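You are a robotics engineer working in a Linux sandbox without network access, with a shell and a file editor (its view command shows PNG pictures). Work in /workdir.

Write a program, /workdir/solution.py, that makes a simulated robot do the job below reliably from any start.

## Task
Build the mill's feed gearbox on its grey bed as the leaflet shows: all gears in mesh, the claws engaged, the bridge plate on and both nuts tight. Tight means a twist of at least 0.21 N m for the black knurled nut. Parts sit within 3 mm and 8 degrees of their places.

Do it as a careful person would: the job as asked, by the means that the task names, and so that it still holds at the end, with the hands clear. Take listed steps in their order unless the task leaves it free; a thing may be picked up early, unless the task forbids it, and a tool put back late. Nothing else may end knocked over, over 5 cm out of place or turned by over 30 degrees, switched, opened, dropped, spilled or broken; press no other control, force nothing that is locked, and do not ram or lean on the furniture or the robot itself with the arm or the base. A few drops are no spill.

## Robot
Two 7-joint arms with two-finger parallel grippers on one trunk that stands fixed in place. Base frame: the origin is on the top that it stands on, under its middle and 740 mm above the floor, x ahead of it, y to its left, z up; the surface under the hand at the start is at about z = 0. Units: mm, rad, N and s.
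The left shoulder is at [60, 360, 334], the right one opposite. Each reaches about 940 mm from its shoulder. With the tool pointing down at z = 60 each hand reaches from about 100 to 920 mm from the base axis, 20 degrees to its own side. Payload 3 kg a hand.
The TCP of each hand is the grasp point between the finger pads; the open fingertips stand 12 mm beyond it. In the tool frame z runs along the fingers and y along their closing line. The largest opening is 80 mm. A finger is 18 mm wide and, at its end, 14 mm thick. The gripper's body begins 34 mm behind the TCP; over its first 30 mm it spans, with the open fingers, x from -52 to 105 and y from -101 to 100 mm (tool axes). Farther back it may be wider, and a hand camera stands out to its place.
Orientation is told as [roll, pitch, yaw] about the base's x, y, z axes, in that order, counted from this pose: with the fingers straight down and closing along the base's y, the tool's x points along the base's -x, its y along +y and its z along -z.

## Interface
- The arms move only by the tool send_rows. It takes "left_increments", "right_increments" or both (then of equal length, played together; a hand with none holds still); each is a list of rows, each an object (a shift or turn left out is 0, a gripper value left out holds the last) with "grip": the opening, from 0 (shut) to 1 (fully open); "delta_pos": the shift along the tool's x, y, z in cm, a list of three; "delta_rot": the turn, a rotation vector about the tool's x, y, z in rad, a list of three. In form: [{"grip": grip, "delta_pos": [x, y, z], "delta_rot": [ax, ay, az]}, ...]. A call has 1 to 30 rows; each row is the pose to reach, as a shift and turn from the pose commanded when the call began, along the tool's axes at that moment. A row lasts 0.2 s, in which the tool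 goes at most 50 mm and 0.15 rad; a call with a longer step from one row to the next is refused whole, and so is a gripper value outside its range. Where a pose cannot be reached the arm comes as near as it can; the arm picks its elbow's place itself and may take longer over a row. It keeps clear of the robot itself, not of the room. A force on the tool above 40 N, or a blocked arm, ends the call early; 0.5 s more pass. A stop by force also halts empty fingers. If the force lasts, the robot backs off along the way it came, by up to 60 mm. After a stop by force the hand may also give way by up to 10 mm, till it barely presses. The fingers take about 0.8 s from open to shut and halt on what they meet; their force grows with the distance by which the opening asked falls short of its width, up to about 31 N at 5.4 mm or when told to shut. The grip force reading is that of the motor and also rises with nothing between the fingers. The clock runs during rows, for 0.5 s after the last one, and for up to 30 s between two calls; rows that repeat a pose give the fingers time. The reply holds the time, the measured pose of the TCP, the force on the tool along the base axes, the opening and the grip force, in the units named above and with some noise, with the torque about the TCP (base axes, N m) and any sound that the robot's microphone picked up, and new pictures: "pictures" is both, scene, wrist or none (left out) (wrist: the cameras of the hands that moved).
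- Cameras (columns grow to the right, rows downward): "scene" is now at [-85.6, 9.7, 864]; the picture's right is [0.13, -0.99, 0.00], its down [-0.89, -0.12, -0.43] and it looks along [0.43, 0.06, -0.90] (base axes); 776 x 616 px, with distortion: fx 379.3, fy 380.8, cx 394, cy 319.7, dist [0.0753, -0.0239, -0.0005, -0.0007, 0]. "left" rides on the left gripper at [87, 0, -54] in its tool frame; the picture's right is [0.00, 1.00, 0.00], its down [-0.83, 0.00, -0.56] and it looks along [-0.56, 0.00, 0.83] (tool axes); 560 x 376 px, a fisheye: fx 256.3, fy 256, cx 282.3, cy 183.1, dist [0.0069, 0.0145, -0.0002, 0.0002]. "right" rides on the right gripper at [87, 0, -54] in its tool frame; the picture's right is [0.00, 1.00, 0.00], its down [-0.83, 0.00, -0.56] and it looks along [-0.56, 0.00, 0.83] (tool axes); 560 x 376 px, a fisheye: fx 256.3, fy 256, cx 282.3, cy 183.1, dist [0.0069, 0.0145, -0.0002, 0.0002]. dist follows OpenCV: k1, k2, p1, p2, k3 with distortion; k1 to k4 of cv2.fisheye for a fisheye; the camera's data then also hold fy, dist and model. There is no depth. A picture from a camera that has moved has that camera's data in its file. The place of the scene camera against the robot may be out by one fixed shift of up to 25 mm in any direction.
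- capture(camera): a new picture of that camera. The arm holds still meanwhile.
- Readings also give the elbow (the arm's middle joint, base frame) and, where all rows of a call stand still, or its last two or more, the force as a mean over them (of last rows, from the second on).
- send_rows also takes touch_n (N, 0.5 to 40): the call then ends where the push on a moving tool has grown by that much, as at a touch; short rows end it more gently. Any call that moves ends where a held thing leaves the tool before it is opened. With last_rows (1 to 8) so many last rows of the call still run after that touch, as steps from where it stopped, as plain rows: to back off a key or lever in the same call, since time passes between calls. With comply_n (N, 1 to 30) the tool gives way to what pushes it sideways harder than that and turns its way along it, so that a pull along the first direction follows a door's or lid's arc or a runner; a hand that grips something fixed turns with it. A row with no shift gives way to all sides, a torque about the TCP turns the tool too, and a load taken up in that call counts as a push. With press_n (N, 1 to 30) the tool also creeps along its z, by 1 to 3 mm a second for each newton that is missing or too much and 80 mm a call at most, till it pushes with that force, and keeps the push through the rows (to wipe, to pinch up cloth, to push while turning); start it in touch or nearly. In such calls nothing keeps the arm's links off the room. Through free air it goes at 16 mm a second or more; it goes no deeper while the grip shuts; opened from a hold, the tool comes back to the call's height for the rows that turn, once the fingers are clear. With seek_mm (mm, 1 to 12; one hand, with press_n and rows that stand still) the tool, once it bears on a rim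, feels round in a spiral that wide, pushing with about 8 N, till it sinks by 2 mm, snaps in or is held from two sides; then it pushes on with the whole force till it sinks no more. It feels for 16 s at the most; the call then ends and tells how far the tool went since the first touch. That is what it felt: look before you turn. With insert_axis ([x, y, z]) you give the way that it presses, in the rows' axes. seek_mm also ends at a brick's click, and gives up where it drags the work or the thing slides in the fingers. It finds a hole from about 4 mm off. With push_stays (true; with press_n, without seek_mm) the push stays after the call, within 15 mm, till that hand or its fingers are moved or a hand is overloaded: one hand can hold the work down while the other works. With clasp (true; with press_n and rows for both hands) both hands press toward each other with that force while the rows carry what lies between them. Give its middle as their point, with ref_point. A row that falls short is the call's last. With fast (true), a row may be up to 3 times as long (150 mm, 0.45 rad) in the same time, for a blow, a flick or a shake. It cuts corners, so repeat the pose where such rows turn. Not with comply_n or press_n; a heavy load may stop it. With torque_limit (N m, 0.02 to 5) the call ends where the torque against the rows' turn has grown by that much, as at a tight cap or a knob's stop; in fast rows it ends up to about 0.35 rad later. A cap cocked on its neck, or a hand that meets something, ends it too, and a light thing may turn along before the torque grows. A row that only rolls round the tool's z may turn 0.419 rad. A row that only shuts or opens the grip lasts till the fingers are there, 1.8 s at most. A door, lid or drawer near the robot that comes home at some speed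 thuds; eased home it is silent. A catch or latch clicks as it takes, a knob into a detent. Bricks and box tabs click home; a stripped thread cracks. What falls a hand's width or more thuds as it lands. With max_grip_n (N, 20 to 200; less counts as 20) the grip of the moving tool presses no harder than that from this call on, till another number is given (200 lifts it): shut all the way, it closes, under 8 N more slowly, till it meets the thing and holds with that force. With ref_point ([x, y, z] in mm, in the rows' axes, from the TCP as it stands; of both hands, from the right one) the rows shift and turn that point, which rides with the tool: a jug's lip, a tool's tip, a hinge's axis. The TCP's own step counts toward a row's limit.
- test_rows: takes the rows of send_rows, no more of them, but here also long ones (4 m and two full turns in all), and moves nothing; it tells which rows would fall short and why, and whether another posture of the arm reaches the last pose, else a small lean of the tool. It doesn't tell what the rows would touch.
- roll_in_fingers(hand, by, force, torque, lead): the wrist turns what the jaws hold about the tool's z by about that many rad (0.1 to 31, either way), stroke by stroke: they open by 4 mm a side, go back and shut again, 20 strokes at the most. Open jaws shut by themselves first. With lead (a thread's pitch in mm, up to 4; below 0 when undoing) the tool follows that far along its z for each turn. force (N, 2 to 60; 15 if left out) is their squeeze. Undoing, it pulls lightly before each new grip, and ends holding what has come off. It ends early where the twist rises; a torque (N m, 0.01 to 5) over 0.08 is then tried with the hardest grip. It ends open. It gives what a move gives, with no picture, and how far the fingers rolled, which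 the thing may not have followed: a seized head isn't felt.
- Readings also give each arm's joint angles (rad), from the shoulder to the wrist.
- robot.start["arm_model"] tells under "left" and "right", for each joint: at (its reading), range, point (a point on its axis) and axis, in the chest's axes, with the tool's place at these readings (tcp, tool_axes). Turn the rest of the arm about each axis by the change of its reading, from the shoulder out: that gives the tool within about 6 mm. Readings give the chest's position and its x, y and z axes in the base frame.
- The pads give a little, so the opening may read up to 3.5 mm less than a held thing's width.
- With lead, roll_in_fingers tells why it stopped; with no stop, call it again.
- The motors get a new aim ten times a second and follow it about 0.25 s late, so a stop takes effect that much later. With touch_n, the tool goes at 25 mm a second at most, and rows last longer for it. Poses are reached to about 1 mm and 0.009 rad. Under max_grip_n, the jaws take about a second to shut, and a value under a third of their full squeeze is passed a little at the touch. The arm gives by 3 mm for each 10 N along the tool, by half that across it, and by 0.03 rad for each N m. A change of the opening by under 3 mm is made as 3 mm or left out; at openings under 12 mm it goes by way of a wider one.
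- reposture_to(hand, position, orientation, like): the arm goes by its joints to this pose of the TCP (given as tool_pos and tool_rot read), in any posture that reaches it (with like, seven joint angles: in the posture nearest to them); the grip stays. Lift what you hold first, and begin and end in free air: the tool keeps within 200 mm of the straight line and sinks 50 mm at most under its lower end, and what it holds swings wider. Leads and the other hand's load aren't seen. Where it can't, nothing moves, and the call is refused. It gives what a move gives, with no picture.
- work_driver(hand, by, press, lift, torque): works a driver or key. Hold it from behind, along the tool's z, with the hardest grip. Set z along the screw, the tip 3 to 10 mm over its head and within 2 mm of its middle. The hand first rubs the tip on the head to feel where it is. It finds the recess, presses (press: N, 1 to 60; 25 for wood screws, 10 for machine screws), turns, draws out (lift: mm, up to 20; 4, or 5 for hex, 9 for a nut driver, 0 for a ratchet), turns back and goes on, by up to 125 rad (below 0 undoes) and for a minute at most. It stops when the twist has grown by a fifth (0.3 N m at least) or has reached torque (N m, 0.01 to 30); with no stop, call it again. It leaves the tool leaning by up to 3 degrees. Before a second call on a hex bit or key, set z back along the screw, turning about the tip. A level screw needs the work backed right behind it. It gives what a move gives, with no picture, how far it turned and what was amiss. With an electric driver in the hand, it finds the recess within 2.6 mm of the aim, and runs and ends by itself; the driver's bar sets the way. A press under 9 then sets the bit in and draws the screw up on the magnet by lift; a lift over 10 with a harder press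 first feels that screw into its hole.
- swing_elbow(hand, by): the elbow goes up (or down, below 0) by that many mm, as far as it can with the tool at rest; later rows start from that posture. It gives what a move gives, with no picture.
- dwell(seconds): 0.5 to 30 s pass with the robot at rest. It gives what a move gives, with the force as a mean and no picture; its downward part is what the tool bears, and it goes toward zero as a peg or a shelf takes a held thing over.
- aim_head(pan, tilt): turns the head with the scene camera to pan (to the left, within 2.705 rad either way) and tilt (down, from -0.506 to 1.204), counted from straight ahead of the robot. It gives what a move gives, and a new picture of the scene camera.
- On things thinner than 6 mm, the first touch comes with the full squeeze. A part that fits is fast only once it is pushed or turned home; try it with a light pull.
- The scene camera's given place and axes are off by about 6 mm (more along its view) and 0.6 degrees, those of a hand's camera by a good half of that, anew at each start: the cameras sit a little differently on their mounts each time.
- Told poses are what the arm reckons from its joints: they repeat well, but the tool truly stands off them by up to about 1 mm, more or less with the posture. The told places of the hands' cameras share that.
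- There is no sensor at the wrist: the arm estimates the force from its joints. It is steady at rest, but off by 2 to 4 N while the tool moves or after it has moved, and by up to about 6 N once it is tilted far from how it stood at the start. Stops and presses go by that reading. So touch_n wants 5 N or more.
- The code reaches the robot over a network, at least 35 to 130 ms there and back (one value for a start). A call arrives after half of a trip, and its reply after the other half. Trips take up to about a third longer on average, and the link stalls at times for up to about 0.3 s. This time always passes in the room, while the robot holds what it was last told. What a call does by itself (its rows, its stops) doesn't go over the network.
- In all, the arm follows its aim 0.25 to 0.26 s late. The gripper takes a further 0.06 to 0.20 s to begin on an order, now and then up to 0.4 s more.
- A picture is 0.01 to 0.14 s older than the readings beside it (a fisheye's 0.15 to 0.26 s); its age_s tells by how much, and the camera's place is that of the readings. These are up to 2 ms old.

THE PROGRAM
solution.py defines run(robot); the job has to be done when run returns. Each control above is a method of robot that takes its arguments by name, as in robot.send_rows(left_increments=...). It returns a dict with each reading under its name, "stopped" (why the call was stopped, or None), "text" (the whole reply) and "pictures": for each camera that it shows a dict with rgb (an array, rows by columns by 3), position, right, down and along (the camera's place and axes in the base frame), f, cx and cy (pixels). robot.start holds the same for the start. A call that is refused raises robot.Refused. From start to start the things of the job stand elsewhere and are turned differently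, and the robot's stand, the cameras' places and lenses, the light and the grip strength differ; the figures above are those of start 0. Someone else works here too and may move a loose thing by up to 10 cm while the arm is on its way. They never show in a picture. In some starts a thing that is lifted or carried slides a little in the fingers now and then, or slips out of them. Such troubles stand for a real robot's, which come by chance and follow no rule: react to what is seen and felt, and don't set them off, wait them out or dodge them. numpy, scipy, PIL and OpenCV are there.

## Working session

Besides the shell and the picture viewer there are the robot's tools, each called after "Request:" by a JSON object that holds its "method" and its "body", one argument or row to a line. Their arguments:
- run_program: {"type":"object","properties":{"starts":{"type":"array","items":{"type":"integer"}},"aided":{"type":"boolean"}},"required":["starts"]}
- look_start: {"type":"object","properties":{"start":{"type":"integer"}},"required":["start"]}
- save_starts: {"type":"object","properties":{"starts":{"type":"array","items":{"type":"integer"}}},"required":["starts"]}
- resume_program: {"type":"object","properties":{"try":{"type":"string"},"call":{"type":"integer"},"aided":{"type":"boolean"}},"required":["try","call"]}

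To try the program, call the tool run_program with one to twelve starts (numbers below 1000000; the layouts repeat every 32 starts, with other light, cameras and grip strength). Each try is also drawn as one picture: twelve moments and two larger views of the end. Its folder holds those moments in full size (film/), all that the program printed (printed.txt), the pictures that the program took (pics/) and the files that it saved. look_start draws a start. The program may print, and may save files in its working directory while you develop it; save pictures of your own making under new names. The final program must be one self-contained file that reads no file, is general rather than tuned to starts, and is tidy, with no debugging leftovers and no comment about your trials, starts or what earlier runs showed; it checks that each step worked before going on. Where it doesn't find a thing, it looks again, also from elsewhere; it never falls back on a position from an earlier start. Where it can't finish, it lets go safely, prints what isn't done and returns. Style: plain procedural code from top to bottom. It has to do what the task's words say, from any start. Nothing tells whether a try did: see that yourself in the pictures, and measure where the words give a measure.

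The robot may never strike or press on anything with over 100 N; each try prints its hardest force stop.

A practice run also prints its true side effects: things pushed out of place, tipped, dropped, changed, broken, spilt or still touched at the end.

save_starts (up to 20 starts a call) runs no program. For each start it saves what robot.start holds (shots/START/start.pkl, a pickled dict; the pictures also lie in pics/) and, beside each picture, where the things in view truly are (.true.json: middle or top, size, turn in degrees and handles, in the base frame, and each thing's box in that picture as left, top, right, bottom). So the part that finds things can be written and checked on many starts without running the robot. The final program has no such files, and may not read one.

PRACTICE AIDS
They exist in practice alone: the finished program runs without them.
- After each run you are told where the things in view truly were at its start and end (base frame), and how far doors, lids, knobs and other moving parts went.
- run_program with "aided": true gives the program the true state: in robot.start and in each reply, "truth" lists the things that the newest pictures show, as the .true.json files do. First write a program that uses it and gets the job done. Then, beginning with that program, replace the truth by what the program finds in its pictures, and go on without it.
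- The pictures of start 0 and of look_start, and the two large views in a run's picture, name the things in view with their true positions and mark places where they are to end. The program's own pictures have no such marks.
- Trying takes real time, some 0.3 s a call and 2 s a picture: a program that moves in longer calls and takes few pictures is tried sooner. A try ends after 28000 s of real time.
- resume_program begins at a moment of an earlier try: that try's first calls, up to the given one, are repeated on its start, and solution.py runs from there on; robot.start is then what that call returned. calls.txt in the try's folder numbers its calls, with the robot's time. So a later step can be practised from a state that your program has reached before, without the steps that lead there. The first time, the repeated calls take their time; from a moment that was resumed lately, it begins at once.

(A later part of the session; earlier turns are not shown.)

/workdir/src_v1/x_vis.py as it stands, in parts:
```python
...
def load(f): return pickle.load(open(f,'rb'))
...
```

```bash
cd /workdir && cat src/c_see.py src/d_fit.py src/e_survey.py src/f_plan.py
```

```text
# ---------------------------------------------------------------- pictures

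def make_view(hand, picture, pos, axes):
    """A hand camera's picture, with its colours told against those of the green mat."""
    logs = np.log(cv2.GaussianBlur(picture['rgb'].astype(np.float32), (0, 0), .7) + 4)
    smooth = cv2.GaussianBlur(logs, (0, 0), 2)
    green = (2 * smooth[..., 1] - smooth[..., 0] - smooth[..., 2] > .28) & (smooth[..., 1] > 3.3)
    green[:, :40] = green[:, -40:] = green[310:] = False
    if green.sum() > 8000 or hand not in S['mat']:
        S['mat'][hand] = np.median(smooth[green] if green.any() else smooth.reshape(-1, 3), 0)
    logs -= S['mat'][hand]
    colours = np.dstack([logs.mean(2), logs[..., 0] - logs[..., 1], logs[..., 2] - logs[..., 1]])
    view = dict(hand=hand, pos=pos, axes=axes, colours=colours, dist=np.array(picture['dist']),
                focal=np.array([picture['f'], picture['fy']]), centre=np.array([picture['cx'], picture['cy']]))
    view['open'] = open_pixels(view)
    return view


def camera_place(view):
    pos, axes = S['mount'][view['hand']]
    return view['pos'] + view['axes'] @ pos, view['axes'] @ axes


def project(view, points):
    pos, axes = camera_place(view)
    seen = (points - pos) @ axes
    off = np.hypot(seen[..., 0], seen[..., 1]) + 1e-9
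    angle = np.arctan2(off, seen[..., 2])
    bent = angle * np.polyval(np.r_[view['dist'][::-1], 1.], angle ** 2)
    return seen[..., :2] * (bent / off)[..., None] * view['focal'] + view['centre']


def open_pixels(view):
    """The part of the picture that is inside the lens and not hidden by the hand."""
    mask = np.zeros(view['colours'].shape[:2], np.float32)
    cv2.circle(mask, np.int32(view['centre']), 275, 1, -1)
    mask[:2] = mask[308:] = 0
    inner = S['reading'][view['hand'] + '_gripper_width'] / 2
    for side in (-1, 1):
        corners = np.array([(x, side * y, z) for x in (-14, 14)
                            for y, z in ((inner - 4, 16), (inner + 18, 16), (inner + 31, -20), (inner - 4, -34))])
        outline = cv2.convexHull(np.int32(project(view, view['pos'] + corners @ view['axes'].T)))
        cv2.fillConvexPoly(mask, outline, 0)
    return mask


def sample(image, pixels):
    flat = np.float32(pixels).reshape(-1, pixels.shape[-2], 2)
    values = cv2.remap(image, flat[..., 0], flat[..., 1], cv2.INTER_LINEAR)
    return values.reshape(pixels.shape[:-1] + image.shape[2:])


def likeness(view, colour):
    middle, spread = COLOURS[colour]
    return np.exp(-.5 * (((view['colours'] - np.float32(middle)) / np.float32(spread)) ** 2).sum(2))


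def shows(view, point, radius):
    return sample(view['open'], project(view, point + radius * RING)).mean() > .9


# ---------------------------------------------------------------- finding things by their colour

def mosaic(views, colour, grid, z):
    """How much the level z looks like that colour, mostly as the nearest views show it."""
    total, weight = np.zeros((2,) + grid.shape[:2], np.float32)
    points = grid + z * UP
    for view in views:
        pixels = project(view, points)
        distance = np.linalg.norm(points - camera_place(view)[0], axis=2)
        share = np.float32(sample(view['open'], pixels) * (400 / np.maximum(distance, 300)) ** 6)
        total += share * sample(likeness(view, colour), pixels)
        weight += share
    return total / (weight + .01)


def mean_over(image, mask):
    return cv2.filter2D(image, -1, np.float32(mask) / max(mask.sum(), 1), borderType=cv2.BORDER_CONSTANT)


def round_scores(views, kind, grid):
    """For each place, how much a standing part of that kind seems to be there."""
    part, cell = THINGS[kind], grid[1, 0, 0] - grid[0, 0, 0]
    inner, outer, z = part['face']
    reach = cell * np.ceil((outer + 12) / cell)
    radius = np.linalg.norm(floor_grid((0, 0), reach, reach, cell), axis=2)
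    top = mosaic(views, part['colour'], grid, z)
    score = mean_over(top, (radius >= inner) & (radius <= outer))
    score -= .8 * mean_over(top, (radius > outer + 5) & (radius < outer + 11))
    score -= .4 * mean_over(top, radius < min(inner, 8.5) - 2)
    return score


def long_scores(views, kind, grid, yaws):
    """For each place, how much a flat thing of that kind seems to be there, and how it is turned."""
    size, cell = np.array(THINGS[kind]['size']), grid[1, 0, 0] - grid[0, 0, 0]
    reach = cell * np.ceil((size[0] / 2 + 20) / cell)
    around = floor_grid((0, 0), reach, reach, cell)
    top = mosaic(views, THINGS[kind]['colour'], grid, size[2])
    scores = []
    for yaw in yaws:
        out = np.abs(around @ turn(UP, yaw))[..., :2] - size[:2] / 2
        beside, beyond = (out[..., 0] < 0) & (abs(out[..., 1] - 6) < 4), (out[..., 1] < 0) & (abs(out[..., 0] - 6) < 4)
        scores.append(mean_over(top, out.max(2) < 0) - .5 * mean_over(top, beside) - .3 * mean_over(top, beyond))
    return np.max(scores, 0), np.array(yaws)[np.argmax(scores, 0)]


def peaks(score, grid, count, spacing=20.):
    """The best places of a score map, as (score, place, index)."""
    score, found = score.copy(), []
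    for _ in range(count):
        index = np.unravel_index(score.argmax(), score.shape)
        found.append((float(score[index]), grid[index].copy(), index))
        score[np.linalg.norm(grid - grid[index], axis=2) < spacing] = -9
    return found


# ---------------------------------------------------------------- measuring things by their edges

def best_place(score, centre, directions, reach, steps=(1., .3, .1)):
    """Searches along these directions, from coarse to fine, for the place with the highest score."""
    for step in steps:
        count = np.ceil(reach / step)
        offsets = np.stack(np.meshgrid(*[np.arange(-count, count + 1) * step] * len(directions)), -1)
        places = centre + offsets.reshape(-1, len(directions)) @ np.array(directions)
        scores = score(places)
        centre, reach = places[scores.argmax()], step
    return centre, float(scores.max())


def change_between(view, before, after):
    """The change of colour from one set of pixels to another, zero where they are hidden."""
    change = sample(view['colours'], after) - sample(view['colours'], before)
    return change * (sample(view['open'], before) * sample(view['open'], after) > .99)[..., None]


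def find_hole(view, near, radius, reach):
    """The middle of a dark round hole in a level face, and its contrast."""
    pixel_size = np.linalg.norm(near - camera_place(view)[0]) / view['focal'][0]
    for margin in (.4 * radius, pixel_size):
        def darkness(places):
            inside, outside = (project(view, places[:, None] + r * RING) for r in (radius - margin, radius + margin))
            return change_between(view, inside, outside)[..., 0].mean(1)
        near, contrast = best_place(darkness, near, LEVEL, reach)
        reach = 1.
    return near, contrast


def outline(thing, eye):
    """Points on those edges of a round thing that show from the eye, counted from its foot, and the edges' directions."""
    shape, axes = THINGS[thing['kind']], axes_of(thing)
    eye = (eye - thing['place']) @ axes
    points = [radius * RING + z * UP for radius, z in shape['rims']]
    directions = [np.cross(UP, RING)] * len(points)
    for radius, bottom, top in shape['body']:
        heights = np.arange(bottom + 3, top - 2, 3.)[:, None] * UP
        for side in (-1, 1):
            points.append(heights + radius * heading(bearing(eye) + side * np.arccos(radius / max(np.hypot(*eye[:2]), radius))))
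            directions.append(np.tile(UP, (len(heights), 1)))
    points, directions = np.vstack(points), np.vstack(directions)
    rays = points[:, None] + np.arange(2., 60., 1.5)[:, None] * eye / np.linalg.norm(eye)
    off_axis, along = np.hypot(rays[..., 0], rays[..., 1]), rays[..., 2]
    hidden = np.any([(off_axis < radius - .5) & (along > bottom + .5) & (along < top - 1) for radius, bottom, top in shape['body']], (0, 2))
    return points[~hidden] @ axes.T, directions[~hidden] @ axes.T


def fit_edges(view, thing, directions, reach):
    """The place, within reach along these directions, at which a round thing's edges show best, and how well."""
    points, along = outline(thing, camera_place(view)[0])
    along = project(view, thing['place'] + points + along) - project(view, thing['place'] + points)
    across = along[:, ::-1] * (1, -1) / (np.linalg.norm(along, axis=1, keepdims=True) + 1e-9)

    def sharpness(places):
        pixels = project(view, places[:, None] + points)
        change = change_between(view, pixels - across, pixels + across) * np.float32([1., 1.5, 1.5])
        return np.tanh(np.linalg.norm(change, axis=-1) / .3).mean(1)
    return best_place(sharpness, thing['place'], directions, reach)


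def fit_plate(view, plate):
    """Measures the plate's place, and which way round it lies, by its holes. Tells whether enough of them showed."""
    holes = [(along - BED_MIDDLE, HOLE_RADIUS) for along in AXLE_PLACES] + [(along - BED_MIDDLE, 4.3) for along in STUD_PLACES]
    top = plate['place'] + height_of('plate') * UP
    for yaw in (plate['yaw'], plate['yaw'] + np.pi):
        found = [(along, *find_hole(view, top + along * heading(yaw), radius, 6.)) for along, radius in holes]
        found = [(along, *place) for along, place, contrast in found if contrast > .3]
        if len(found) >= 3:
            alongs, places = np.array(found)[:, :1], np.array(found)[:, 1:]
            line = heading(bearing(((alongs - alongs.mean()) * places).sum(0)))
            middles = places - alongs * line
            log('   plate holes', alongs.ravel(), np.ptp(middles, axis=0))  #DBG
            if np.ptp(middles, axis=0).max() < 2.5:
                plate.update(place=at_height(np.median(middles, 0), plate['place'][2]), yaw=bearing(line))
                return True
    return False


# ---------------------------------------------------------------- looking round

def on_bed(hand, along, z=0.):
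    """A point over the bed's middle line, as that arm reckons it."""
    x, y, yaw = S['bed'][hand]
    return np.array([x, y, z]) + along * heading(yaw)


def look_round(hand, spots):
    for inward, distance, z, tilt in spots:
        pos, yaw = around_shoulder(hand, inward, distance, z)
        if S['bed'] and abs(pos[1] - S['bed'][hand][1]) > KIT_REACH + 100:
            continue
        if travel(hand, pos, tool_axes(yaw, tilt)):
            S['views'].append(look(hand))


def find_bed():
    grid = floor_grid((300, 0), 300, 900, 3.)
    for shift in (0., .25):
        for hand in HANDS:
            look_round(hand, [(inward + shift, 400., 300., .45) for inward in (-.35, .15, .65, 1.15)])
        scores, yaws = long_scores(S['views'], 'bed', BED_SIZE, BED_TOP, grid, np.pi / 2 + np.arange(-.5, .51, .05))
        score, place, index = peaks(scores, grid, 1)[0]
        print('bed', score, place, yaws[index])  #DBG
        if score > .4:
            S['bed'] = {hand: np.r_[place[:2], yaws[index]] for hand in HANDS}
            return
    raise Stuck('the bed was not found')


def fit_mount(hand, views):
    """Fits how a camera really sits on its hand, and where the bed is, to the bed's holes in these views."""
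    def misses(values, sightings):
        S['mount'][hand] = MOUNT[0] + values[:3], MOUNT[1] @ cv2.Rodrigues(values[3:6])[0]
        S['bed'][hand] = values[6:]
        errors = [project(view, on_bed(hand, along, BED_TOP)) - pixel for view, along, pixel in sightings]
        return np.r_[np.ravel(errors) / .3, values[:3] / 4, values[3:6] / .008]

    values = np.r_[np.zeros(6), S['bed'][hand]]
    for reach in (22., 8., 3.):
        sightings = []
        for view in views:
            for along in AXLE_PLACES:
                place, contrast = find_hole(view, on_bed(hand, along, BED_TOP), HOLE_RADIUS, reach)
                if contrast > .12 and sample(view['open'], project(view, place + 8 * RING)).min() > .99:
                    sightings.append((view, along, project(view, place)))
        if len(sightings) < 9:
            return False
        values = least_squares(misses, values, loss='soft_l1', x_scale='jac', args=(sightings,)).x
    errors = np.abs(misses(values, sightings)[:-6]) * .3
    print('mount', hand, len(sightings), values[:3], values[3:6] * 1000, values[6:8], round(values[8], 4), 'px', np.percentile(errors, [50, 90, 100]))  #DBG
    return np.median(errors) < .5


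def calibrate(hand):
    """Looks at the bed's holes from places along it, with the hand turned all ways. Tells whether the fit is good."""
    views = []
    for shift in (0., .35):
        for twist, along, z in ((-1.8, -70, 145), (-1.1, 70, 215), (-.4, 70, 145), (.3, -70, 215),
                                (1., -70, 145), (1.7, 70, 145), (2.4, 0, 215), (3., 0, 145)):
            line = on_bed(hand, along) - shoulder(hand)
            pos, yaw = around_shoulder(hand, SIDE[hand] * bearing(line), np.clip(np.hypot(*line[:2]), 340, 740), z)
            if travel(hand, pos, tool_axes(yaw + SIDE[hand] * (twist + shift))):
                views.append(look(hand))
        if fit_mount(hand, views):
            S['views'] += views[1::2]
            return True
    return False


def survey():
    """Finds the bed, calibrates the arms that reach it, and takes pictures of all the bench around it."""
    find_bed()
    for hand in HANDS[::-1]:
        if apart(on_bed(hand, 0.), shoulder(hand)) < 800 and calibrate(hand):
            S['hands'].append(hand)
            look_round(hand, [(inward, 540., 290., .25) for inward in (1.1, .6, .1, -.5)])
            look_round(hand, [(inward, 400., 300., .45) for inward in (-.9, -1.45)])
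    if not S['hands']:
        raise Stuck("the bed's holes could not be measured")
    S['views'] = [view for view in S['views'] if view['hand'] in S['hands']]


# ---------------------------------------------------------------- what stands where

def footprint(thing, points, margin):
    """Which of these points lie within the margin of a thing, seen from above."""
    offsets = (points - thing['place'])[..., :2]
    if thing['kind'] in SLABS:
        local = np.abs(offsets @ turn(UP, thing['yaw'])[:2, :2])
        return (local - np.array(SLABS[thing['kind']][0]) / 2).max(-1) < margin
    return np.linalg.norm(offsets, axis=-1) < PARTS[thing['kind']]['body'][0][0] + margin


def spot(views, kind, grid, others, near=None):
    """The likeliest place on the grid for a loose thing of that kind, clear of the others, as (score, place, yaw)."""
    if kind in SLABS:
        size, top = SLABS[kind]
        colour = 'wood' if kind == 'stand' else 'bright'
        scores, yaws = long_scores(views, colour, size, top, grid, np.arange(0, np.pi, .05))
    else:
        scores, yaws = round_scores(views, kind, grid), np.zeros(grid.shape[:2])
    for other in others:
        scores[footprint(other, grid, 7.)] = -1
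    scores[np.abs(grid[..., 1] - on_bed(S['hands'][0], 0.)[1]) > KIT_REACH] -= .3
    if near is not None:
        scores[np.linalg.norm(grid - near, axis=2) > 9] = -1
    score, place, index = peaks(scores, grid, 1)[0]
    return score, place, yaws[index]


def add_thing(kind, place, yaw=0., loose=True):
    S['things'].append(dict(kind=kind, place=place, yaw=yaw, loose=loose, failed=set()))
    return S['things'][-1]


def take_stock():
    """Lists the bed and the kit's parts, the most distinct kinds first."""
    hand = S['hands'][0]
    add_thing('bed', on_bed(hand, 0.), S['bed'][hand][2], loose=False)
    for along in STUD_PLACES:
        add_thing('stud', on_bed(hand, along, BED_TOP), loose=False)
    grid = floor_grid((290, S['bed'][hand][1]), 290, KIT_REACH + 60, 2.)
    for kind in ('stand', 'plate', 'cream gear', 'steel gear', 'brass gear', 'bush', 'bush', 'bush',
                 'pillar', 'pillar', 'spacer', 'black gear', 'nut', 'nut'):
        score, place, yaw = spot(S['views'], kind, grid, S['things'])
        add_thing(kind, place, yaw)['score'] = score
        if kind == 'stand':
            for along in STAND_PLACES:
                add_thing('axle', at_height(place + along * heading(yaw), STAND_FLOOR))


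def map_clutter():
    """Whatever else hides the mat from all sides is in the way. Leaflets, far back, lean away from their foot."""
    cell, levels = 8., np.array([3., 15., 28., 42., 56., 70., 90., 115., 145., 180., 220.])
    grid = floor_grid((480, S['bed'][S['hands'][0]][1]), 256, KIT_REACH + 200, cell)
    points = grid + levels[:, None, None, None] * UP
    solid = np.ones(points.shape[:-1], bool)
    for view in S['views']:
        mat = cv2.erode(np.float32(likeness(view, 'mat') > .2) * view['open'], np.ones((3, 3)))
        solid &= sample(mat, project(view, points)) < .5
    solid[5:] = np.logical_and.accumulate(solid[5:])
    for thing in S['things']:
        solid[:, footprint(thing, grid, 22.)] = False
    for hand in HANDS:
        solid[3:, np.linalg.norm(grid - at_height(shoulder(hand), 0), axis=2) < 260] = False
    height = (solid * (1.15 * levels + 6)[:, None, None]).max(0)
    for row in np.flatnonzero(grid[:, 0, 0] > 480):
        height[row] = np.minimum(height[row], height[row - 1] + 1.45 * cell + 4 * (height[row - 1] == 0))
    layers = [grid[height > z] + np.minimum(height[height > z], z + 20)[:, None] * UP for z in np.arange(0., 270., 20.)]
    feet = [(S['chest'], 60.)] + [(shoulder(hand) - (back, 0, 0), radius) for hand in HANDS for back, radius in ((0, 70.), (70, 90.))]
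    S['clutter'] = np.vstack(layers + [column(at_height(foot, 0), radius, 0., 150.) for foot, radius in feet])
    S['height'] = (grid, height)  #DBG


# ---------------------------------------------------------------- keeping clear

def robot_body(hand):
    """Points on the mast, the arms' bases and the other arm's shoulder."""
    mast = at_height(S['chest'], 0.)
    pieces = [(mast, 55., 0., 15.), (mast, 37., 15., 140.), (mast - (35., 0., 0.), 37., 140., 450.),
              (shoulder(hand), 94., 0., 200.), (shoulder(OTHER[hand]), 101., 0., 240.), (shoulder(OTHER[hand]), 125., 240., 420.)]
    return np.vstack([at_height(centre, 0.) + column(*piece) for centre, *piece in pieces])


def obstacles(hand, skip):
    return np.vstack([S['clutter'], robot_body(hand)] + [cloud(thing) for thing in others_than(skip)])


def gaps(points, pos, axes, width):
    """How far each piece of the hand is from the nearest of these points."""
    inner = min(width, 80.) / 2
    pieces = np.array([
        [(-9, inner, -10), (9, inner + 15, 12)],        # finger tips
        [(-11, inner, -34), (11, inner + 28, -10)],     # finger roots
        [(-31, 0, -100), (31, 45, -34)],                # palm
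        [(-31, 45, -100), (31, 102, -34)],              # ends of the body
        [(-53, 0, -100), (-31, 40, -44)],               # plug
        [(31, 0, -100), (106, 18, -42)],                # camera
        [(-60, 0, -260), (60, 60, -100)],               # wrist
    ], np.float32)
    local = np.float32((points - pos) @ axes)
    local = local[(np.abs(local + (0, 0, 120)) < (125, 125, 150)).all(1), None]
    local[..., 1] = np.abs(local[..., 1])
    return np.maximum(pieces[:, 0] - local, local - pieces[:, 1]).max(2).min(0, initial=99.)


def ways_to(hand, points, place, foot, width, tilt, yaws):
    """The poses, as (cost, position, axes), in which the hand can come down among these points till a foot
    (given in the tool's axes) is at that place; the roomiest and easiest first."""
    points = points[np.linalg.norm(points[:, :2] - place[:2], axis=1) < 330]
    ways = []
    for yaw in yaws:
        axes = tool_axes(yaw, tilt)
        pos = place - axes @ foot
        found = posture(hand, pos, axes)
        over = at_height(pos, APPROACH_HEIGHT)
        if found and posture(hand, over, axes):
            room = np.minimum(gaps(points, pos, axes, width), gaps(points, over, axes, 80.))
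            if room.min() > 0:
                ways.append((10 * np.exp(-room / 4).sum() + found[1] + 4 * abs(tilt), pos, axes))
    return sorted(ways, key=lambda way: way[0])


# ---------------------------------------------------------------- getting about

def in_the_open(hand, pos, axes):
    """The pose above and ahead of this one that is far enough from the robot's body for a move by the joints."""
    x = pos[0]
    for centre, radius in ((shoulder(OTHER[hand]), 295.), (S['chest'], 240.), (shoulder(hand), 310.)):
        if abs(pos[1] - centre[1]) < radius:
            x = max(x, centre[0] + np.sqrt(radius ** 2 - (pos[1] - centre[1]) ** 2))
    spot = np.array([x, pos[1], max(pos[2], TRAVEL_HEIGHT)])
    return spot, turn(UP, bearing(spot - shoulder(hand)) - bearing(pos - shoulder(hand))) @ axes


def path_is_clear(hand, pos):
    """Whether the hand and its load pass all tall things when it swings round its shoulder to pos."""
    reach = 170. if S['held'] and S['held']['thing']['kind'] == 'plate' else 120.
    ends = [(bearing(point - shoulder(hand)), apart(point, shoulder(hand)), point[2]) for point in (S['aim'][hand][0], pos)]
    for angle, distance, z in np.linspace(*ends, 12)[2:-2]:
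        tall = S['clutter'][S['clutter'][:, 2] > z - 20]
        if (np.linalg.norm(tall[:, :2] - (shoulder(hand) + distance * heading(angle))[:2], axis=1) < reach).any():
            return False
    return True


def withdraw(hand):
    rise(hand)
    pos, axes = S['aim'][hand]
    spot, spot_axes = in_the_open(hand, pos, axes)
    if np.linalg.norm(spot - pos) > 1:
        move(hand, spot, spot_axes)


def swing(hand, pos, axes):
    """Takes a hand from wherever it is to a pose in the open, by way of high points near the shoulder where it needs room."""
    withdraw(hand)
    if path_is_clear(hand, pos) and jump(hand, pos, axes):
        return True
    for point, point_axes in (S['aim'][hand], (pos, axes)):
        spot, _ = around_shoulder(hand, SIDE[hand] * bearing(point - shoulder(hand)), 430., 260.)
        jump(hand, in_the_open(hand, spot, point_axes)[0], point_axes)
    return jump(hand, pos, axes)


def travel(hand, pos, axes, *beyond):
    """Brings a hand to a pose over the bench from which it can go straight on to the poses beyond,
    with the other arm out of the way. Tells whether it got there."""
    spot, spot_axes = in_the_open(hand, pos, axes)
    if posture(hand, spot, spot_axes) is None:
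        return False
    if S['working'] != hand:
        roomy = hand == 'right' or (S['bed'] and S['bed'][hand][1] < 150)
        swing(OTHER[hand], *around_shoulder(OTHER[hand], -1.4 if roomy else -.4, 500., 380.))
        S['working'] = hand
    if not swing(hand, spot, spot_axes):
        return False
    if np.allclose(spot, pos) and not beyond:
        return True
    return can_reach(hand, (pos, axes), *beyond) and move(hand, pos, axes)


def come_over(hand, ways):
    """Brings the hand over its goal in the first of these ways that the robot can go down in. Tells whether it did."""
    return any(travel(hand, at_height(pos, APPROACH_HEIGHT), axes, (pos, axes)) for _, pos, axes in ways[:4])
```

```bash
cd /workdir && cat src_v1/g_steps.py src/y_dbg.py; cat src/z_t3.py src/z_t4.py; cat tmp/lv.py
```

```text
# ---------------------------------------------------------------- picking up

def shows(view, point, radius):
    return sample(view['open'], project(view, point + radius * RING)).mean() > .9


def follow_moves(view):
    """Takes note of loose things near the hand that no longer stand where they stood."""
    for thing in S['things']:
        if not thing['loose'] or thing['kind'] == 'axle' or apart(thing['place'], view['pos']) > 260:
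            continue
        others = [other for other in S['things'] if other is not thing and other['kind'] != 'axle']
        here = spot([view], thing['kind'], floor_grid(thing['place'], 130, 130, 2.), others, thing['place'])
        if here[0] < .25 and shows(view, thing['place'] + 20 * UP, 15.):
            score, place, yaw = spot([view], thing['kind'], floor_grid(thing['place'], 130, 130, 2.), others)
            print('   gone', thing['kind'], thing['place'], here, '->', score, place)  #DBG
            if score > max(.25, 2 * here[0]):
                shift_thing(thing, place, yaw)


def shift_thing(thing, place, yaw):
    spin = wrap(yaw - thing['yaw'], np.pi)
    for axle in S['things']:
        if thing['kind'] == 'stand' and axle['kind'] == 'axle' and axle['loose']:
            axle['place'] = place + turn(UP, spin) @ (axle['place'] - thing['place'])
    thing.update(place=place, yaw=thing['yaw'] + spin, failed=set())


def fit_plate(view, thing):
    """Measures the plate's place and turn by its holes. Returns their contrast."""
    line = heading(thing['yaw'])
    top = thing['place'] + SLABS['plate'][1] * UP
    holes = [find_hole(view, top + along * line, HOLE_RADIUS, 9.) for along in AXLE_PLACES]
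    places = np.array([place for place, _ in holes])
    print('   plate holes', places.ravel(), [round(c, 2) for _, c in holes])  #DBG
    if np.abs(np.linalg.norm(np.diff(places, axis=0), axis=1) - AXLE_PLACES[0]).max() > 1.5:
        return 0.
    thing.update(place=places.mean(0) - SLABS['plate'][1] * UP, yaw=bearing(places[0] - places[2]))
    return min(contrast for _, contrast in holes)


def measure(view, thing):
    """Measures a part's place closely. Tells whether it is there."""
    if thing['kind'] == 'plate':
        return fit_plate(view, thing) > .15
    place, score = fit_part(view, thing['kind'], thing['place'], LEVEL, 8.)
    print('   fit', thing['kind'], place, 'moved', place - thing['place'], 'score %.2f' % score, 'truth %.1f' % terr(dict(thing, place=place), S['reading'].get('truth')))  #DBG
    if score > .2:
        thing['place'] = place
    return score > .2


def grasp_point(thing):
    return thing['place'] + PARTS[thing['kind']]['grip'][1] * UP


def grip_yaws(thing):
    if thing['kind'] == 'plate':
        return [thing['yaw'], thing['yaw'] + np.pi]
    return ALL_YAWS


def come_over(hand, pos, ways):
    """Brings the hand over pos in the first of these ways that the robot can go down in. Returns its axes or None."""
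    for _, axes in ways[:8]:
        if travel(hand, at_height(pos, TRAVEL_HEIGHT), axes, pos[2]) and can_reach(hand, pos, axes):
            return axes
    return None


def pick(thing, hand, tilt, ways):
    """Goes to a part, measures it and takes it. Tells whether the hand holds it."""
    kind, planned = thing['kind'], thing['place']
    width, height = PARTS[kind]['grip']
    axes = come_over(hand, grasp_point(thing), ways)
    if axes is None:
        thing['failed'].add((hand, tilt))
        return False
    if opening(hand) < 75:
        set_opening(hand, 80.)
    D['tag'] = 'high_' + kind[:5]  #DBG
    follow_moves(look(hand))
    if apart(thing['place'], planned) > 12:
        return False
    hover = min(thing['place'][2] + top_of(kind) + (85 if kind == 'plate' else 45), FOLDED_HEIGHT)
    move(hand, at_height(thing['place'], hover), axes)
    D['tag'] = 'low_' + kind[:5]; D['info'] = dict(thing)  #DBG
    if not measure(look(hand), thing):
        return False
    if kind == 'plate':
        axes = turn(UP, wrap(thing['yaw'] - yaw_of(axes), np.pi)) @ axes
    move(hand, at_height(thing['place'], thing['place'][2] + top_of(kind) + 20), axes, width + FINGER_ROOM, rest=3)
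    if move(hand, grasp_point(thing), step=6., touch_n=9)['stopped']:
        print('   touched', pose(hand)[0], S['reading']['stopped'])  #DBG
        return False
    set_opening(hand, 0.)
    pos, axes = pose(hand)
    print('   grip', kind, hand, 'width', opening(hand), pos - grasp_point(thing))  #DBG
    if not width - 5 < opening(hand) < width + 2:
        set_opening(hand, width + FINGER_ROOM)
        return False
    S['held'] = dict(thing=thing, hand=hand, foot=axes.T @ (thing['place'] - pos) * (1, 0, 1), width=opening(hand), tilt=tilt)
    return True


def top_of(kind):
    return PARTS[kind]['body'][-1][2]


# ---------------------------------------------------------------- setting in

def held_foot(hand):
    pos, axes = pose(hand)
    return pos + axes @ S['held']['foot']


def carry(hand, foot, axes=None, **options):
    """Moves the held part's foot to a point."""
    axes = S['aim'][hand][1] if axes is None else axes
    return move(hand, foot - axes @ S['held']['foot'], axes, **options)


def seat_ways(hand, kind, along, seat, tilt=0.):
    width, height = PARTS[kind]['grip']
    yaws = grip_yaws(dict(kind=kind, yaw=S['bed'][hand][2]))
    pos = on_bed(hand, along, max(seat + height, lowest_hand(kind, along)))
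    skip = [thing for thing in S['things'] if apart(thing['place'], pos) < 5 and thing['kind'] != 'bed']
    return ways_to(hand, pos, width + 8, [tilt], yaws, skip)


def lowest_hand(kind, along):
    """The TCP's height at which the palm would be just over the axle or stud."""
    return 0. if kind == 'axle' else (STUD_TOP if along in STUD_PLACES else AXLE_TOP) - 32.


def let_go(hand):
    """Opens the fingers a little, lifts them clear and opens them fully."""
    width, S['held'] = S['held']['width'], None
    set_opening(hand, width + 11)
    rise(hand, FOLDED_HEIGHT)
    set_opening(hand, 80.)


def lower(hand, goal, z, step=2.):
    """Lowers the held part over the goal till its foot is at z or it touches. Returns the foot's height."""
    for _ in range(3):
        rest = (S['aim'][hand][0] + S['aim'][hand][1] @ S['held']['foot'])[2] - z
        if rest < .1 or carry(hand, at_height(goal, z + max(rest - 30 * step, 0)), step=step, touch_n=8)['stopped']:
            break
    print('   down', held_foot(hand) - at_height(goal, 0), (S['reading']['stopped'] or '')[:18], S['reading'][hand + '_wrist_force'])  #DBG
    return held_foot(hand)[2]


def free_spots(thing, near):
    """Places on the open mat where a part can be put down and taken again upright, the best first."""
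    spots = floor_grid((370, S['bed'][S['hands'][0]][1]), 120, 360, 20.).reshape(-1, 3)
    points = obstacles(spots.mean(0), 550., [thing])
    room = KDTree(points[:, :2]).query(spots[:, :2])[0] - PARTS[thing['kind']]['body'][0][0]
    reach = np.array([np.linalg.norm(spots - at_height(shoulder(hand), 0), axis=1) for hand in HANDS])
    good = (room > 15) & (reach.min(0) > 330) & (reach[HANDS.index(S['working'])] < 680)
    cost = np.maximum(60 - room, 0) + .03 * np.linalg.norm(spots - near, axis=1)
    return spots[good][np.argsort(cost[good])]


def put_down(hand):
    """Puts the held part on a free place of the mat."""
    held = S['held']
    thing = held['thing']
    for place in free_spots(thing, S['aim'][hand][0])[:12:2]:
        pos = place + PARTS[thing['kind']]['grip'][1] * UP
        axes = come_over(hand, pos, ways_to(hand, pos, held['width'] + 11, [held['tilt']], ALL_YAWS, [thing]))
        if axes is not None:
            carry(hand, at_height(place, 20.), axes)
            lower(hand, place, -4., 1.)
            thing.update(place=at_height(held_foot(hand), 0.), failed=set())
            return let_go(hand)
    raise Stuck('no free place to put the %s down' % thing['kind'])


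def entry_height(kind, along):
    return BED_TOP if kind == 'axle' else STUD_TOP if kind == 'plate' or along in STUD_PLACES else AXLE_TOP


def set_in(hand, along, seat, ways):
    """Takes the held part to its place and lowers it home, turning it where teeth or claws meet end on."""
    thing = S['held']['thing']
    kind = thing['kind']
    height = PARTS[kind]['grip'][1]
    axes = come_over(hand, on_bed(hand, along, seat + height), ways)
    if axes is None:
        return False
    goal = on_bed(hand, along, entry_height(kind, along) + 5)
    D['tag'] = 'held_' + kind[:5]; D['info'] = dict(S['held']); look(hand); held_error(hand)  #DBG
    carry(hand, goal, axes)
    bottom = max(seat - 1.5, lowest_hand(kind, along) - height)
    pitch = 2 * np.pi / (3 if kind == 'brass gear' else PARTS[kind].get('teeth', 99))
    for share in (.5, .25, -.25, .12, -.38, .38, -.12, None):
        z = lower(hand, goal, bottom)
        if z < max(seat, bottom) + 2 or kind == 'nut' or share is None:
            break
        carry(hand, at_height(goal, z + 3))
        carry(hand, at_height(goal, z + 3), turn(UP, share * pitch) @ axes)
    if kind == 'nut': save('nut'); print('nut at', S['reading']['t']); raise Stuck('nut')  #DBG
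    let_go(hand)
    thing.update(place=on_bed(hand, along, seat), yaw=S['bed'][hand][2], loose=False)
    D['tag'] = 'set_' + kind[:5]; D['info'] = dict(thing); look(hand); print('   truth', tr(goal, kind))  #DBG
    return True


def plans_for(kind, along, seat):
    """The ways of getting a part of that kind as (cost, part, hand, tilt, ways at the part, ways at its seat).
    A plan without ways at the seat only moves the part to where it is easier to take."""
    plans = []
    for tilt in (0., .3, .55, .75, .95):
        for hand in S['hands']:
            at_seat = seat_ways(hand, kind, along, seat, tilt) if tilt == 0 or kind == 'axle' else []
            for thing in S['things']:
                if thing['kind'] == kind and thing['loose'] and (hand, tilt) not in thing['failed']:
                    at_part = ways_to(hand, grasp_point(thing), PARTS[kind]['grip'][0] + FINGER_ROOM, [tilt], grip_yaws(thing), [thing])
                    if at_part and (at_seat or kind not in ('axle', 'plate')):
                        plans.append((at_part[0][0] + (at_seat[0][0] if at_seat else 20), thing, hand, tilt, at_part, at_seat))
        if plans and min(plan[0] for plan in plans) < 20:
            break
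    return plans


def mount(kind, along, seat):
    for _ in range(10):
        plans = plans_for(kind, along, seat)
        if not plans:
            raise Stuck('no way to take the ' + kind)
        cost, thing, hand, tilt, at_part, at_seat = min(plans, key=lambda plan: plan[0])
        print(kind, along, hand, tilt, thing['place'][:2], 'cost %.1f' % cost, len(at_seat), 't', S['reading']['t'])  #DBG
        try:
            if not pick(thing, hand, tilt, at_part):
                continue
            if not at_seat:
                put_down(hand)
            elif set_in(hand, along, seat, at_seat):
                return
            else:
                put_down(hand)
        except Dropped:
            S['held'] = None
            print('DROPPED', kind, pose(hand)[0], S['reading']['t'], S['reading']['stopped'])  #DBG
            save('drop%d' % S['reading']['t']); set_opening(hand, 80); rise(hand, TRAVEL_HEIGHT); D['tag'] = 'drop'; look(hand)  #DBG
            print('   ', [(t['centre'], t['tilt']) for t in S['reading'].get('truth', []) if NM.get(t['name'], t['name']) == kind]); thing['loose'] = False; return  #DBG
    raise Stuck('the %s could not be set in' % kind)


def begin(robot):
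    S.clear()
    S.update(robot=robot, reading=robot.start, model=robot.start['arm_model'], chest=np.array(robot.start['chest position']),
             mount={hand: MOUNT for hand in HANDS}, mat={}, bed={}, views=[], things=[], working=None,
             hands=[], clutter=np.zeros((0, 3)), held=None)
    S['aim'] = {hand: pose(hand) for hand in HANDS}


def run(robot):
    begin(robot)
    try:
        survey()
        take_stock()
        map_clutter()
        save('survey')  #DBG
        for number, step in enumerate(STEPS):
            mount(*step)
            save('step%d' % number)  #DBG
    except Stuck as trouble:
        print('Not done:', trouble)
np.set_printoptions(precision=2, suppress=True, linewidth=200)
D = dict(n=0, tag='v', truth={})
def keep(hand, picture):
    r = S['reading']
    for t in r.get('truth') or []:
        D['truth'][(t['name'], *t['centre'][:2])] = t
    pickle.dump(dict(pic=picture, truth=r.get('truth'), pose=pose(hand), hand=hand, mount=S['mount'][hand], bed=S['bed'].get(hand), info=D.get('info'),
                     r={k: v for k, v in r.items() if k not in ('pictures', 'truth')}), open(f"v{D['n']:03d}_{D['tag']}.pkl", 'wb'))
    D['n'] += 1


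NM={'flanged bush':'bush','short spacer':'spacer','blue pillar':'pillar','black knurled nut':'nut','bridge plate':'plate','steel axle':'axle','axle stand':'stand'}
def terr(thing, T=None):
    T = T or D['truth'].values()
    return min([apart(thing['place'], t['centre']) for t in T if NM.get(t['name'], t['name']) == thing['kind']] or [-1])
def save(name):
    pickle.dump({k: v for k, v in S.items() if k not in ('robot', 'views', 'reading')}, open(name + '.state', 'wb'))
def restore(robot, path):
    S.update(pickle.load(open('/workdir/runs/' + path + '.state', 'rb')), robot=robot, reading=robot.start, views=[])


def tr(goal, kind):
    return [(t['centre'],t['foot_top_z'],t['tilt']) for t in S['reading'].get('truth') or [] if apart(t['centre'],goal)<12 and NM.get(t['name'],t['name'])==kind]
def held_error(hand):
    kind=S['held']['thing']['kind']; pos,axes=pose(hand)
    T=[t for t in S['reading'].get('truth') or [] if NM.get(t['name'],t['name'])==kind and np.linalg.norm(t['centre']-pos)<80]
    if T:
        up=axes@tool_axes(0,S['held']['tilt']).T@UP
        e=axes.T@(T[0]['centre']-held_foot(hand)-up*top_of(kind)/2)
        t=T[0]['tilt']-np.degrees(np.arccos(min(up[2],1)))
        if np.abs(e).max()>1.3 or abs(t)>1.5: print('   SLID',kind,e,'tilt',T[0]['tilt'],t,'width',opening(hand)-S['held']['width'])


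def T(name): return [(t['centre'],t['foot_top_z'],t['tilt'],t['yaw']) for t in S['reading'].get('truth') or [] if NM.get(t['name'],t['name'])==name]
def plate_holes(view,pl):
    fit_plate(view,pl)
    top=pl['place']+10*UP; line=heading(pl['yaw'])
    c=[find_hole(view,top+a*line,4.3,1.)[1] for a in (100,-115,-100,115)]
    print('ends',np.array(c),pl['place'],pl['yaw'])
    if c[2]+c[3]>c[0]+c[1]: pl['yaw']+=np.pi
def run(robot):
    restore(robot,'025_start33/nut')
    for h in HANDS: S['aim'][h]=pose(h)
    h='right'; S['held']=None
    def show(tag):
        look(h); print(tag,[t[3] for t in T('nut') if t[0][2]>50],'yaw %.1f'%np.degrees(yaw_of(pose(h)[1])),pose(h)[0])
    show('start')
    for tq in (.07,.15,.25,.35,.45,.45,.55,.55):
        r=call('roll_in_fingers',hand=h,by=12.6 if tq<.1 else 3.,lead=1.25,torque=tq)
        S['aim'][h]=pose(h)
        print(tq,r['stopped'],r['fingers rolled'],r['strokes'],r.get('sound'),end=' | ')
        show('')
import re
def probe(h,pos,axes):
    start,sa=S['aim'][h]
    row=dict(delta_pos=(sa.T@(pos-start)/10).tolist(),delta_rot=turn_vector(sa.T@axes).tolist())
    t=call('test_rows',**{h+'_increments':[row]})['text']
    m=re.search(r'row 1: (.*?); short by ([\d.]+) mm',t)
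    return (float(m.group(2)),m.group(1)[:28]) if m else (0,t[:20])
def lean_axes(direction,tilt):
    # wrist displaced toward 'direction'
    return tool_axes(direction,-tilt) if False else tool_axes(direction,tilt)
def stage(h,pos,axes):
    j,m=arm_solutions(h,pos,axes); m[np.abs(j[:,4])>1.5]=-1e3
    if m.max()<0: return False
    if pose(h)[0][2]<180: move(h,at_height(S['aim'][h][0],220))
    top=at_height(pos,max(pos[2],220))
    return jump(h,top,j[m.argmax()],axes)
def run(robot):
    begin(robot); f=open('log.txt','w')
    def P(*a): print(*a,file=f,flush=True)
    spot,yaw=around_shoulder('right',-1.4,500.,380.); swing('right',spot,*posture('right',spot,tool_axes(yaw),380.))
    for tilt,yaws in ((0.,(0,np.pi/2,np.pi,-np.pi/2)),(.3,(np.pi,-2.4,2.4)),(.55,(np.pi,-2.4,2.4)),(.8,(np.pi,-2.4,2.4))):
      for yaw in yaws:
        ax=tool_axes(yaw,tilt) if tilt==0 else [a for a in (tool_axes(yaw,tilt),tool_axes(yaw+np.pi,tilt)) if a[0,2]<0][0]
        if not stage('left',np.array([290.,60,220]),ax): P('no stage',tilt,yaw); continue
        out=[]
        for ang in (-50,-20,10,40,65):
          for z in (30.,150.):
            a=np.radians(ang); start,sa=S['aim']['left']
            p1=220*heading(a*.7)+z*UP; p2=220*heading(a)+z*UP; p3=20*heading(a)+z*UP
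            if ang>30: p1=np.array([260.,60,z]); p2=np.array([200,160*np.sin(a),z]) ; p3=np.array([0,160*np.sin(a),z])
            rows=[dict(delta_pos=(sa.T@(p-start)/10).tolist()) for p in (p1,p2,p3)]
            t=call('test_rows',left_increments=rows)['text']
            m=re.search(r'row (\d): (.*?); short by ([\d.]+) mm',t)
            if not m: out.append('ok'); continue
            k=int(m.group(1)); e=p3+(p2-p3)/np.linalg.norm(p2-p3)*float(m.group(3))
            out.append((f"({e[0]:.0f},{e[1]:.0f})" if k==3 else '!')+('O' if 'other arm' in m.group(2) else 'B' if 'body' in m.group(2) else 'J'))
        P('tilt',tilt,'yaw %.2f'%yaw_of(ax),'z',ax[:2,2],'q',np.array(S['reading']['left_joint angles'])[[2,4,6]],*out)
import sys,glob,pickle
exec(open('/workdir/solution.py').read())
def lv(f, mount=None):
    d=pickle.load(open(f,'rb')); h=d['hand']
    S.setdefault('mat',{}); S.setdefault('mount',{}); S.setdefault('bed',{})
    S['reading']=d['r']; S['mount'][h]=d['mount'] if mount is None else mount; S['bed'][h]=d['bed']
    v=make_view(h,d['pic'],*d['pose']); v['rgb']=d['pic']['rgb']; v['d']=d
    return v
def crop(v,centre,half=40,k=5,pts=()):
    c=project(v,np.array([centre],float))[0]
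    M=np.array([[k,0,k*(half-c[0])],[0,k,k*(half-c[1])]])
    im=cv2.warpAffine(v['rgb'],M,(2*half*k,2*half*k),flags=cv2.INTER_CUBIC)[...,::-1].copy()
    for P in pts:
        for p in project(v,np.array(P,float).reshape(-1,3)):
            q=M@np.r_[p,1]; cv2.circle(im,(int(q[0]*8),int(q[1]*8)),8,(0,0,255),-1,cv2.LINE_AA,3)
    return im
def grid_out(ims,n,f='/workdir/tmp/m.png'):
    ims=list(ims)
    while len(ims)%n: ims.append(ims[0]*0)
    cv2.imwrite(f,np.vstack([np.hstack(ims[i:i+n]) for i in range(0,len(ims),n)]))
```

View /workdir/start0/pics/000_scene.png

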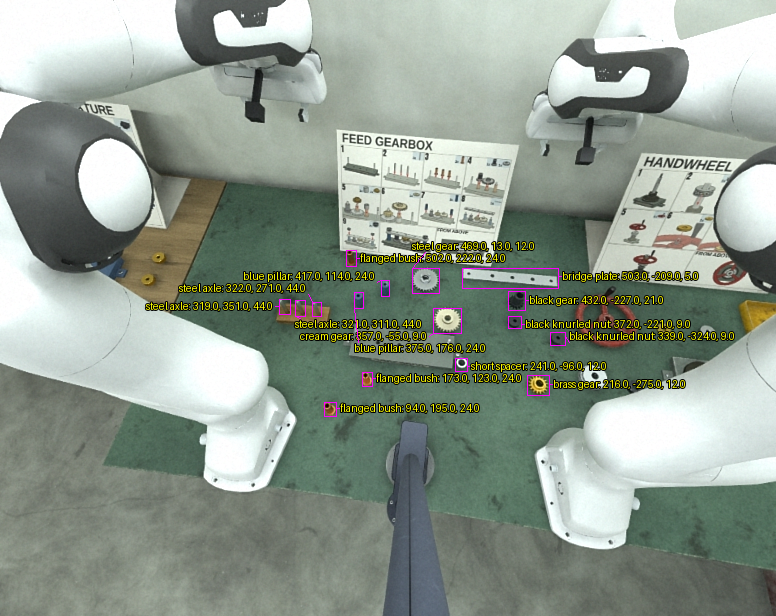

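```bash
cd /workdir && grep -n -A8 "^def around_shoulder" src_v1/*.py; grep -n "def on_bed\|def footprint" src_v1/*.py src/*.py; ls runs | tail -20; ls runs/029*/ | head -30; cat runs/025_start33/calls.txt | head -5; python3 - <<'E'
import pickle
L=pickle.load(open('tmp/layouts.pkl','rb'))
print(type(L), len(L))
k=list(L)[0]; 
for t in L[k]: print(t)
E
```

```text
src_v1/b_arm.py:24:def around_shoulder(hand, inward, distance, z):
src_v1/b_arm.py-25-    """The point at that angle (toward the other arm) and distance from a shoulder, and its bearing."""
src_v1/b_arm.py-26-    angle = SIDE[hand] * inward
src_v1/b_arm.py-27-    return at_height(shoulder(hand) + distance * heading(angle), z), angle
src_v1/b_arm.py-28-
src_v1/b_arm.py-29-
src_v1/b_arm.py-30-def arm_solutions(hand, pos, axes):
src_v1/b_arm.py-31-    """Sets of joint angles for a pose, over the last joint's range and both ways of the wrist, and how good each is:
src_v1/b_arm.py-32-    the higher the elbow the better, and far below zero where a joint is out of range. The left arm mirrors the right."""
src_v1/e_survey.py:3:def on_bed(hand, along, z=0.):
src_v1/e_survey.py:87:def footprint(thing, points, margin):
src/a_head.py:196:def footprint(thing, points, margin):
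src/a_head.py:215:def on_bed(hand, along, z=0.):
src/e_survey.py:3:def on_bed(hand, along, z=0.):
src/e_survey.py:87:def footprint(thing, points, margin):
013_start32
014_start32
015_start32
016_start32
017_start32
018_start32
019_start33
019_start34
019_start44
019_start53
020_start33
021_start33
022_start33
023_start33
024_start33
025_start33
026_start33
027_start33
028_start33
029_start33
calls.txt
film
film.png
log.txt
printed.txt
solution.py
1 3.2 s reposture_to
2 5.7 s reposture_to
3 7.5 s send_rows
4 9.1 s reposture_to
5 10.1 s send_rows
<class 'dict'> 32
{'name': 'steel axle', 'centre': [319.0, 351.0, 44.0], 'size': [10.0, 10.0, 76.0], 'yaw': -88.0, 'tilt': 0, 'foot_top_z': [6.0, 82.0], 'box': [285, -108, 295, -83]}
{'name': 'flanged bush', 'centre': [502.0, 222.0, 24.0], 'size': [25.0, 25.0, 47.0], 'yaw': -8.0, 'tilt': 0, 'foot_top_z': [0.0, 47.0], 'box': [191, 25, 216, 43]}
{'name': 'steel axle', 'centre': [321.0, 311.0, 44.0], 'size': [10.0, 10.0, 76.0], 'yaw': -88.0, 'tilt': 0, 'foot_top_z': [6.0, 82.0], 'box': [249, -107, 266, -81]}
{'name': 'flanged bush', 'centre': [173.0, 123.0, 24.0], 'size': [25.0, 25.0, 47.0], 'yaw': -66.0, 'tilt': 0, 'foot_top_z': [0.0, 47.0]}
{'name': 'steel axle', 'centre': [322.0, 271.0, 44.0], 'size': [10.0, 10.0, 76.0], 'yaw': -88.0, 'tilt': 0, 'foot_top_z': [6.0, 82.0], 'box': [213, -104, 240, -77]}
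{'name': 'flanged bush', 'centre': [94.0, 195.0, 24.0], 'size': [25.0, 25.0, 47.0], 'yaw': 75.0, 'tilt': 0, 'foot_top_z': [0.0, 47.0]}
{'name': 'black gear', 'centre': [432.0, -227.0, 21.0], 'size': [40.0, 39.0, 42.0], 'yaw': -122.0, 'tilt': 0, 'foot_top_z': [0.0, 42.0], 'box': [-4, 32, 29, 68]}
{'name': 'steel gear', 'centre': [469.0, 13.0, 12.0], 'size': [74.0, 74.0, 23.0], 'yaw': -164.0, 'tilt': 0, 'foot_top_z': [0.0, 23.0], 'box': [72, 7, 122, 63]}
{'name': 'brass gear', 'centre': [216.0, -275.0, 12.0], 'size': [44.0, 44.0, 24.0], 'yaw': 147.0, 'tilt': 0, 'foot_top_z': [0.0, 24.0]}
{'name': 'short spacer', 'centre': [241.0, -96.0, 12.0], 'size': [25.0, 25.0, 23.0], 'yaw': 103.0, 'tilt': 0, 'foot_top_z': [0.0, 23.0]}
{'name': 'cream gear', 'centre': [357.0, -55.0, 9.0], 'size': [69.0, 70.0, 18.0], 'yaw': 50.0, 'tilt': 0, 'foot_top_z': [0.0, 19.0], 'box': [35, -44, 92, 20]}
{'name': 'blue pillar', 'centre': [417.0, 114.0, 24.0], 'size': [21.0, 21.0, 48.0], 'yaw': -20.0, 'tilt': 0, 'foot_top_z': [0.0, 48.0], 'box': [116, -21, 152, 7]}
{'name': 'blue pillar', 'centre': [375.0, 176.0, 24.0], 'size': [21.0, 21.0, 48.0], 'yaw': -37.0, 'tilt': 0, 'foot_top_z': [0.0, 48.0], 'box': [150, -56, 187, -26]}
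{'name': 'bridge plate', 'centre': [503.0, -209.0, 5.0], 'size': [244.0, 30.0, 10.0], 'yaw': 91.0, 'tilt': 0, 'foot_top_z': [0.0, 10.0], 'box': [-3, 53, 70, 97]}
{'name': 'black knurled nut', 'centre': [372.0, -221.0, 9.0], 'size': [30.0, 30.0, 17.0], 'yaw': 86.0, 'tilt': 0, 'foot_top_z': [0.0, 17.0], 'box': [6, 9, 22, 33]}
{'name': 'black knurled nut', 'centre': [339.0, -324.0, 9.0], 'size': [30.0, 30.0, 17.0], 'yaw': -27.0, 'tilt': 0, 'foot_top_z': [0.0, 17.0]}
```

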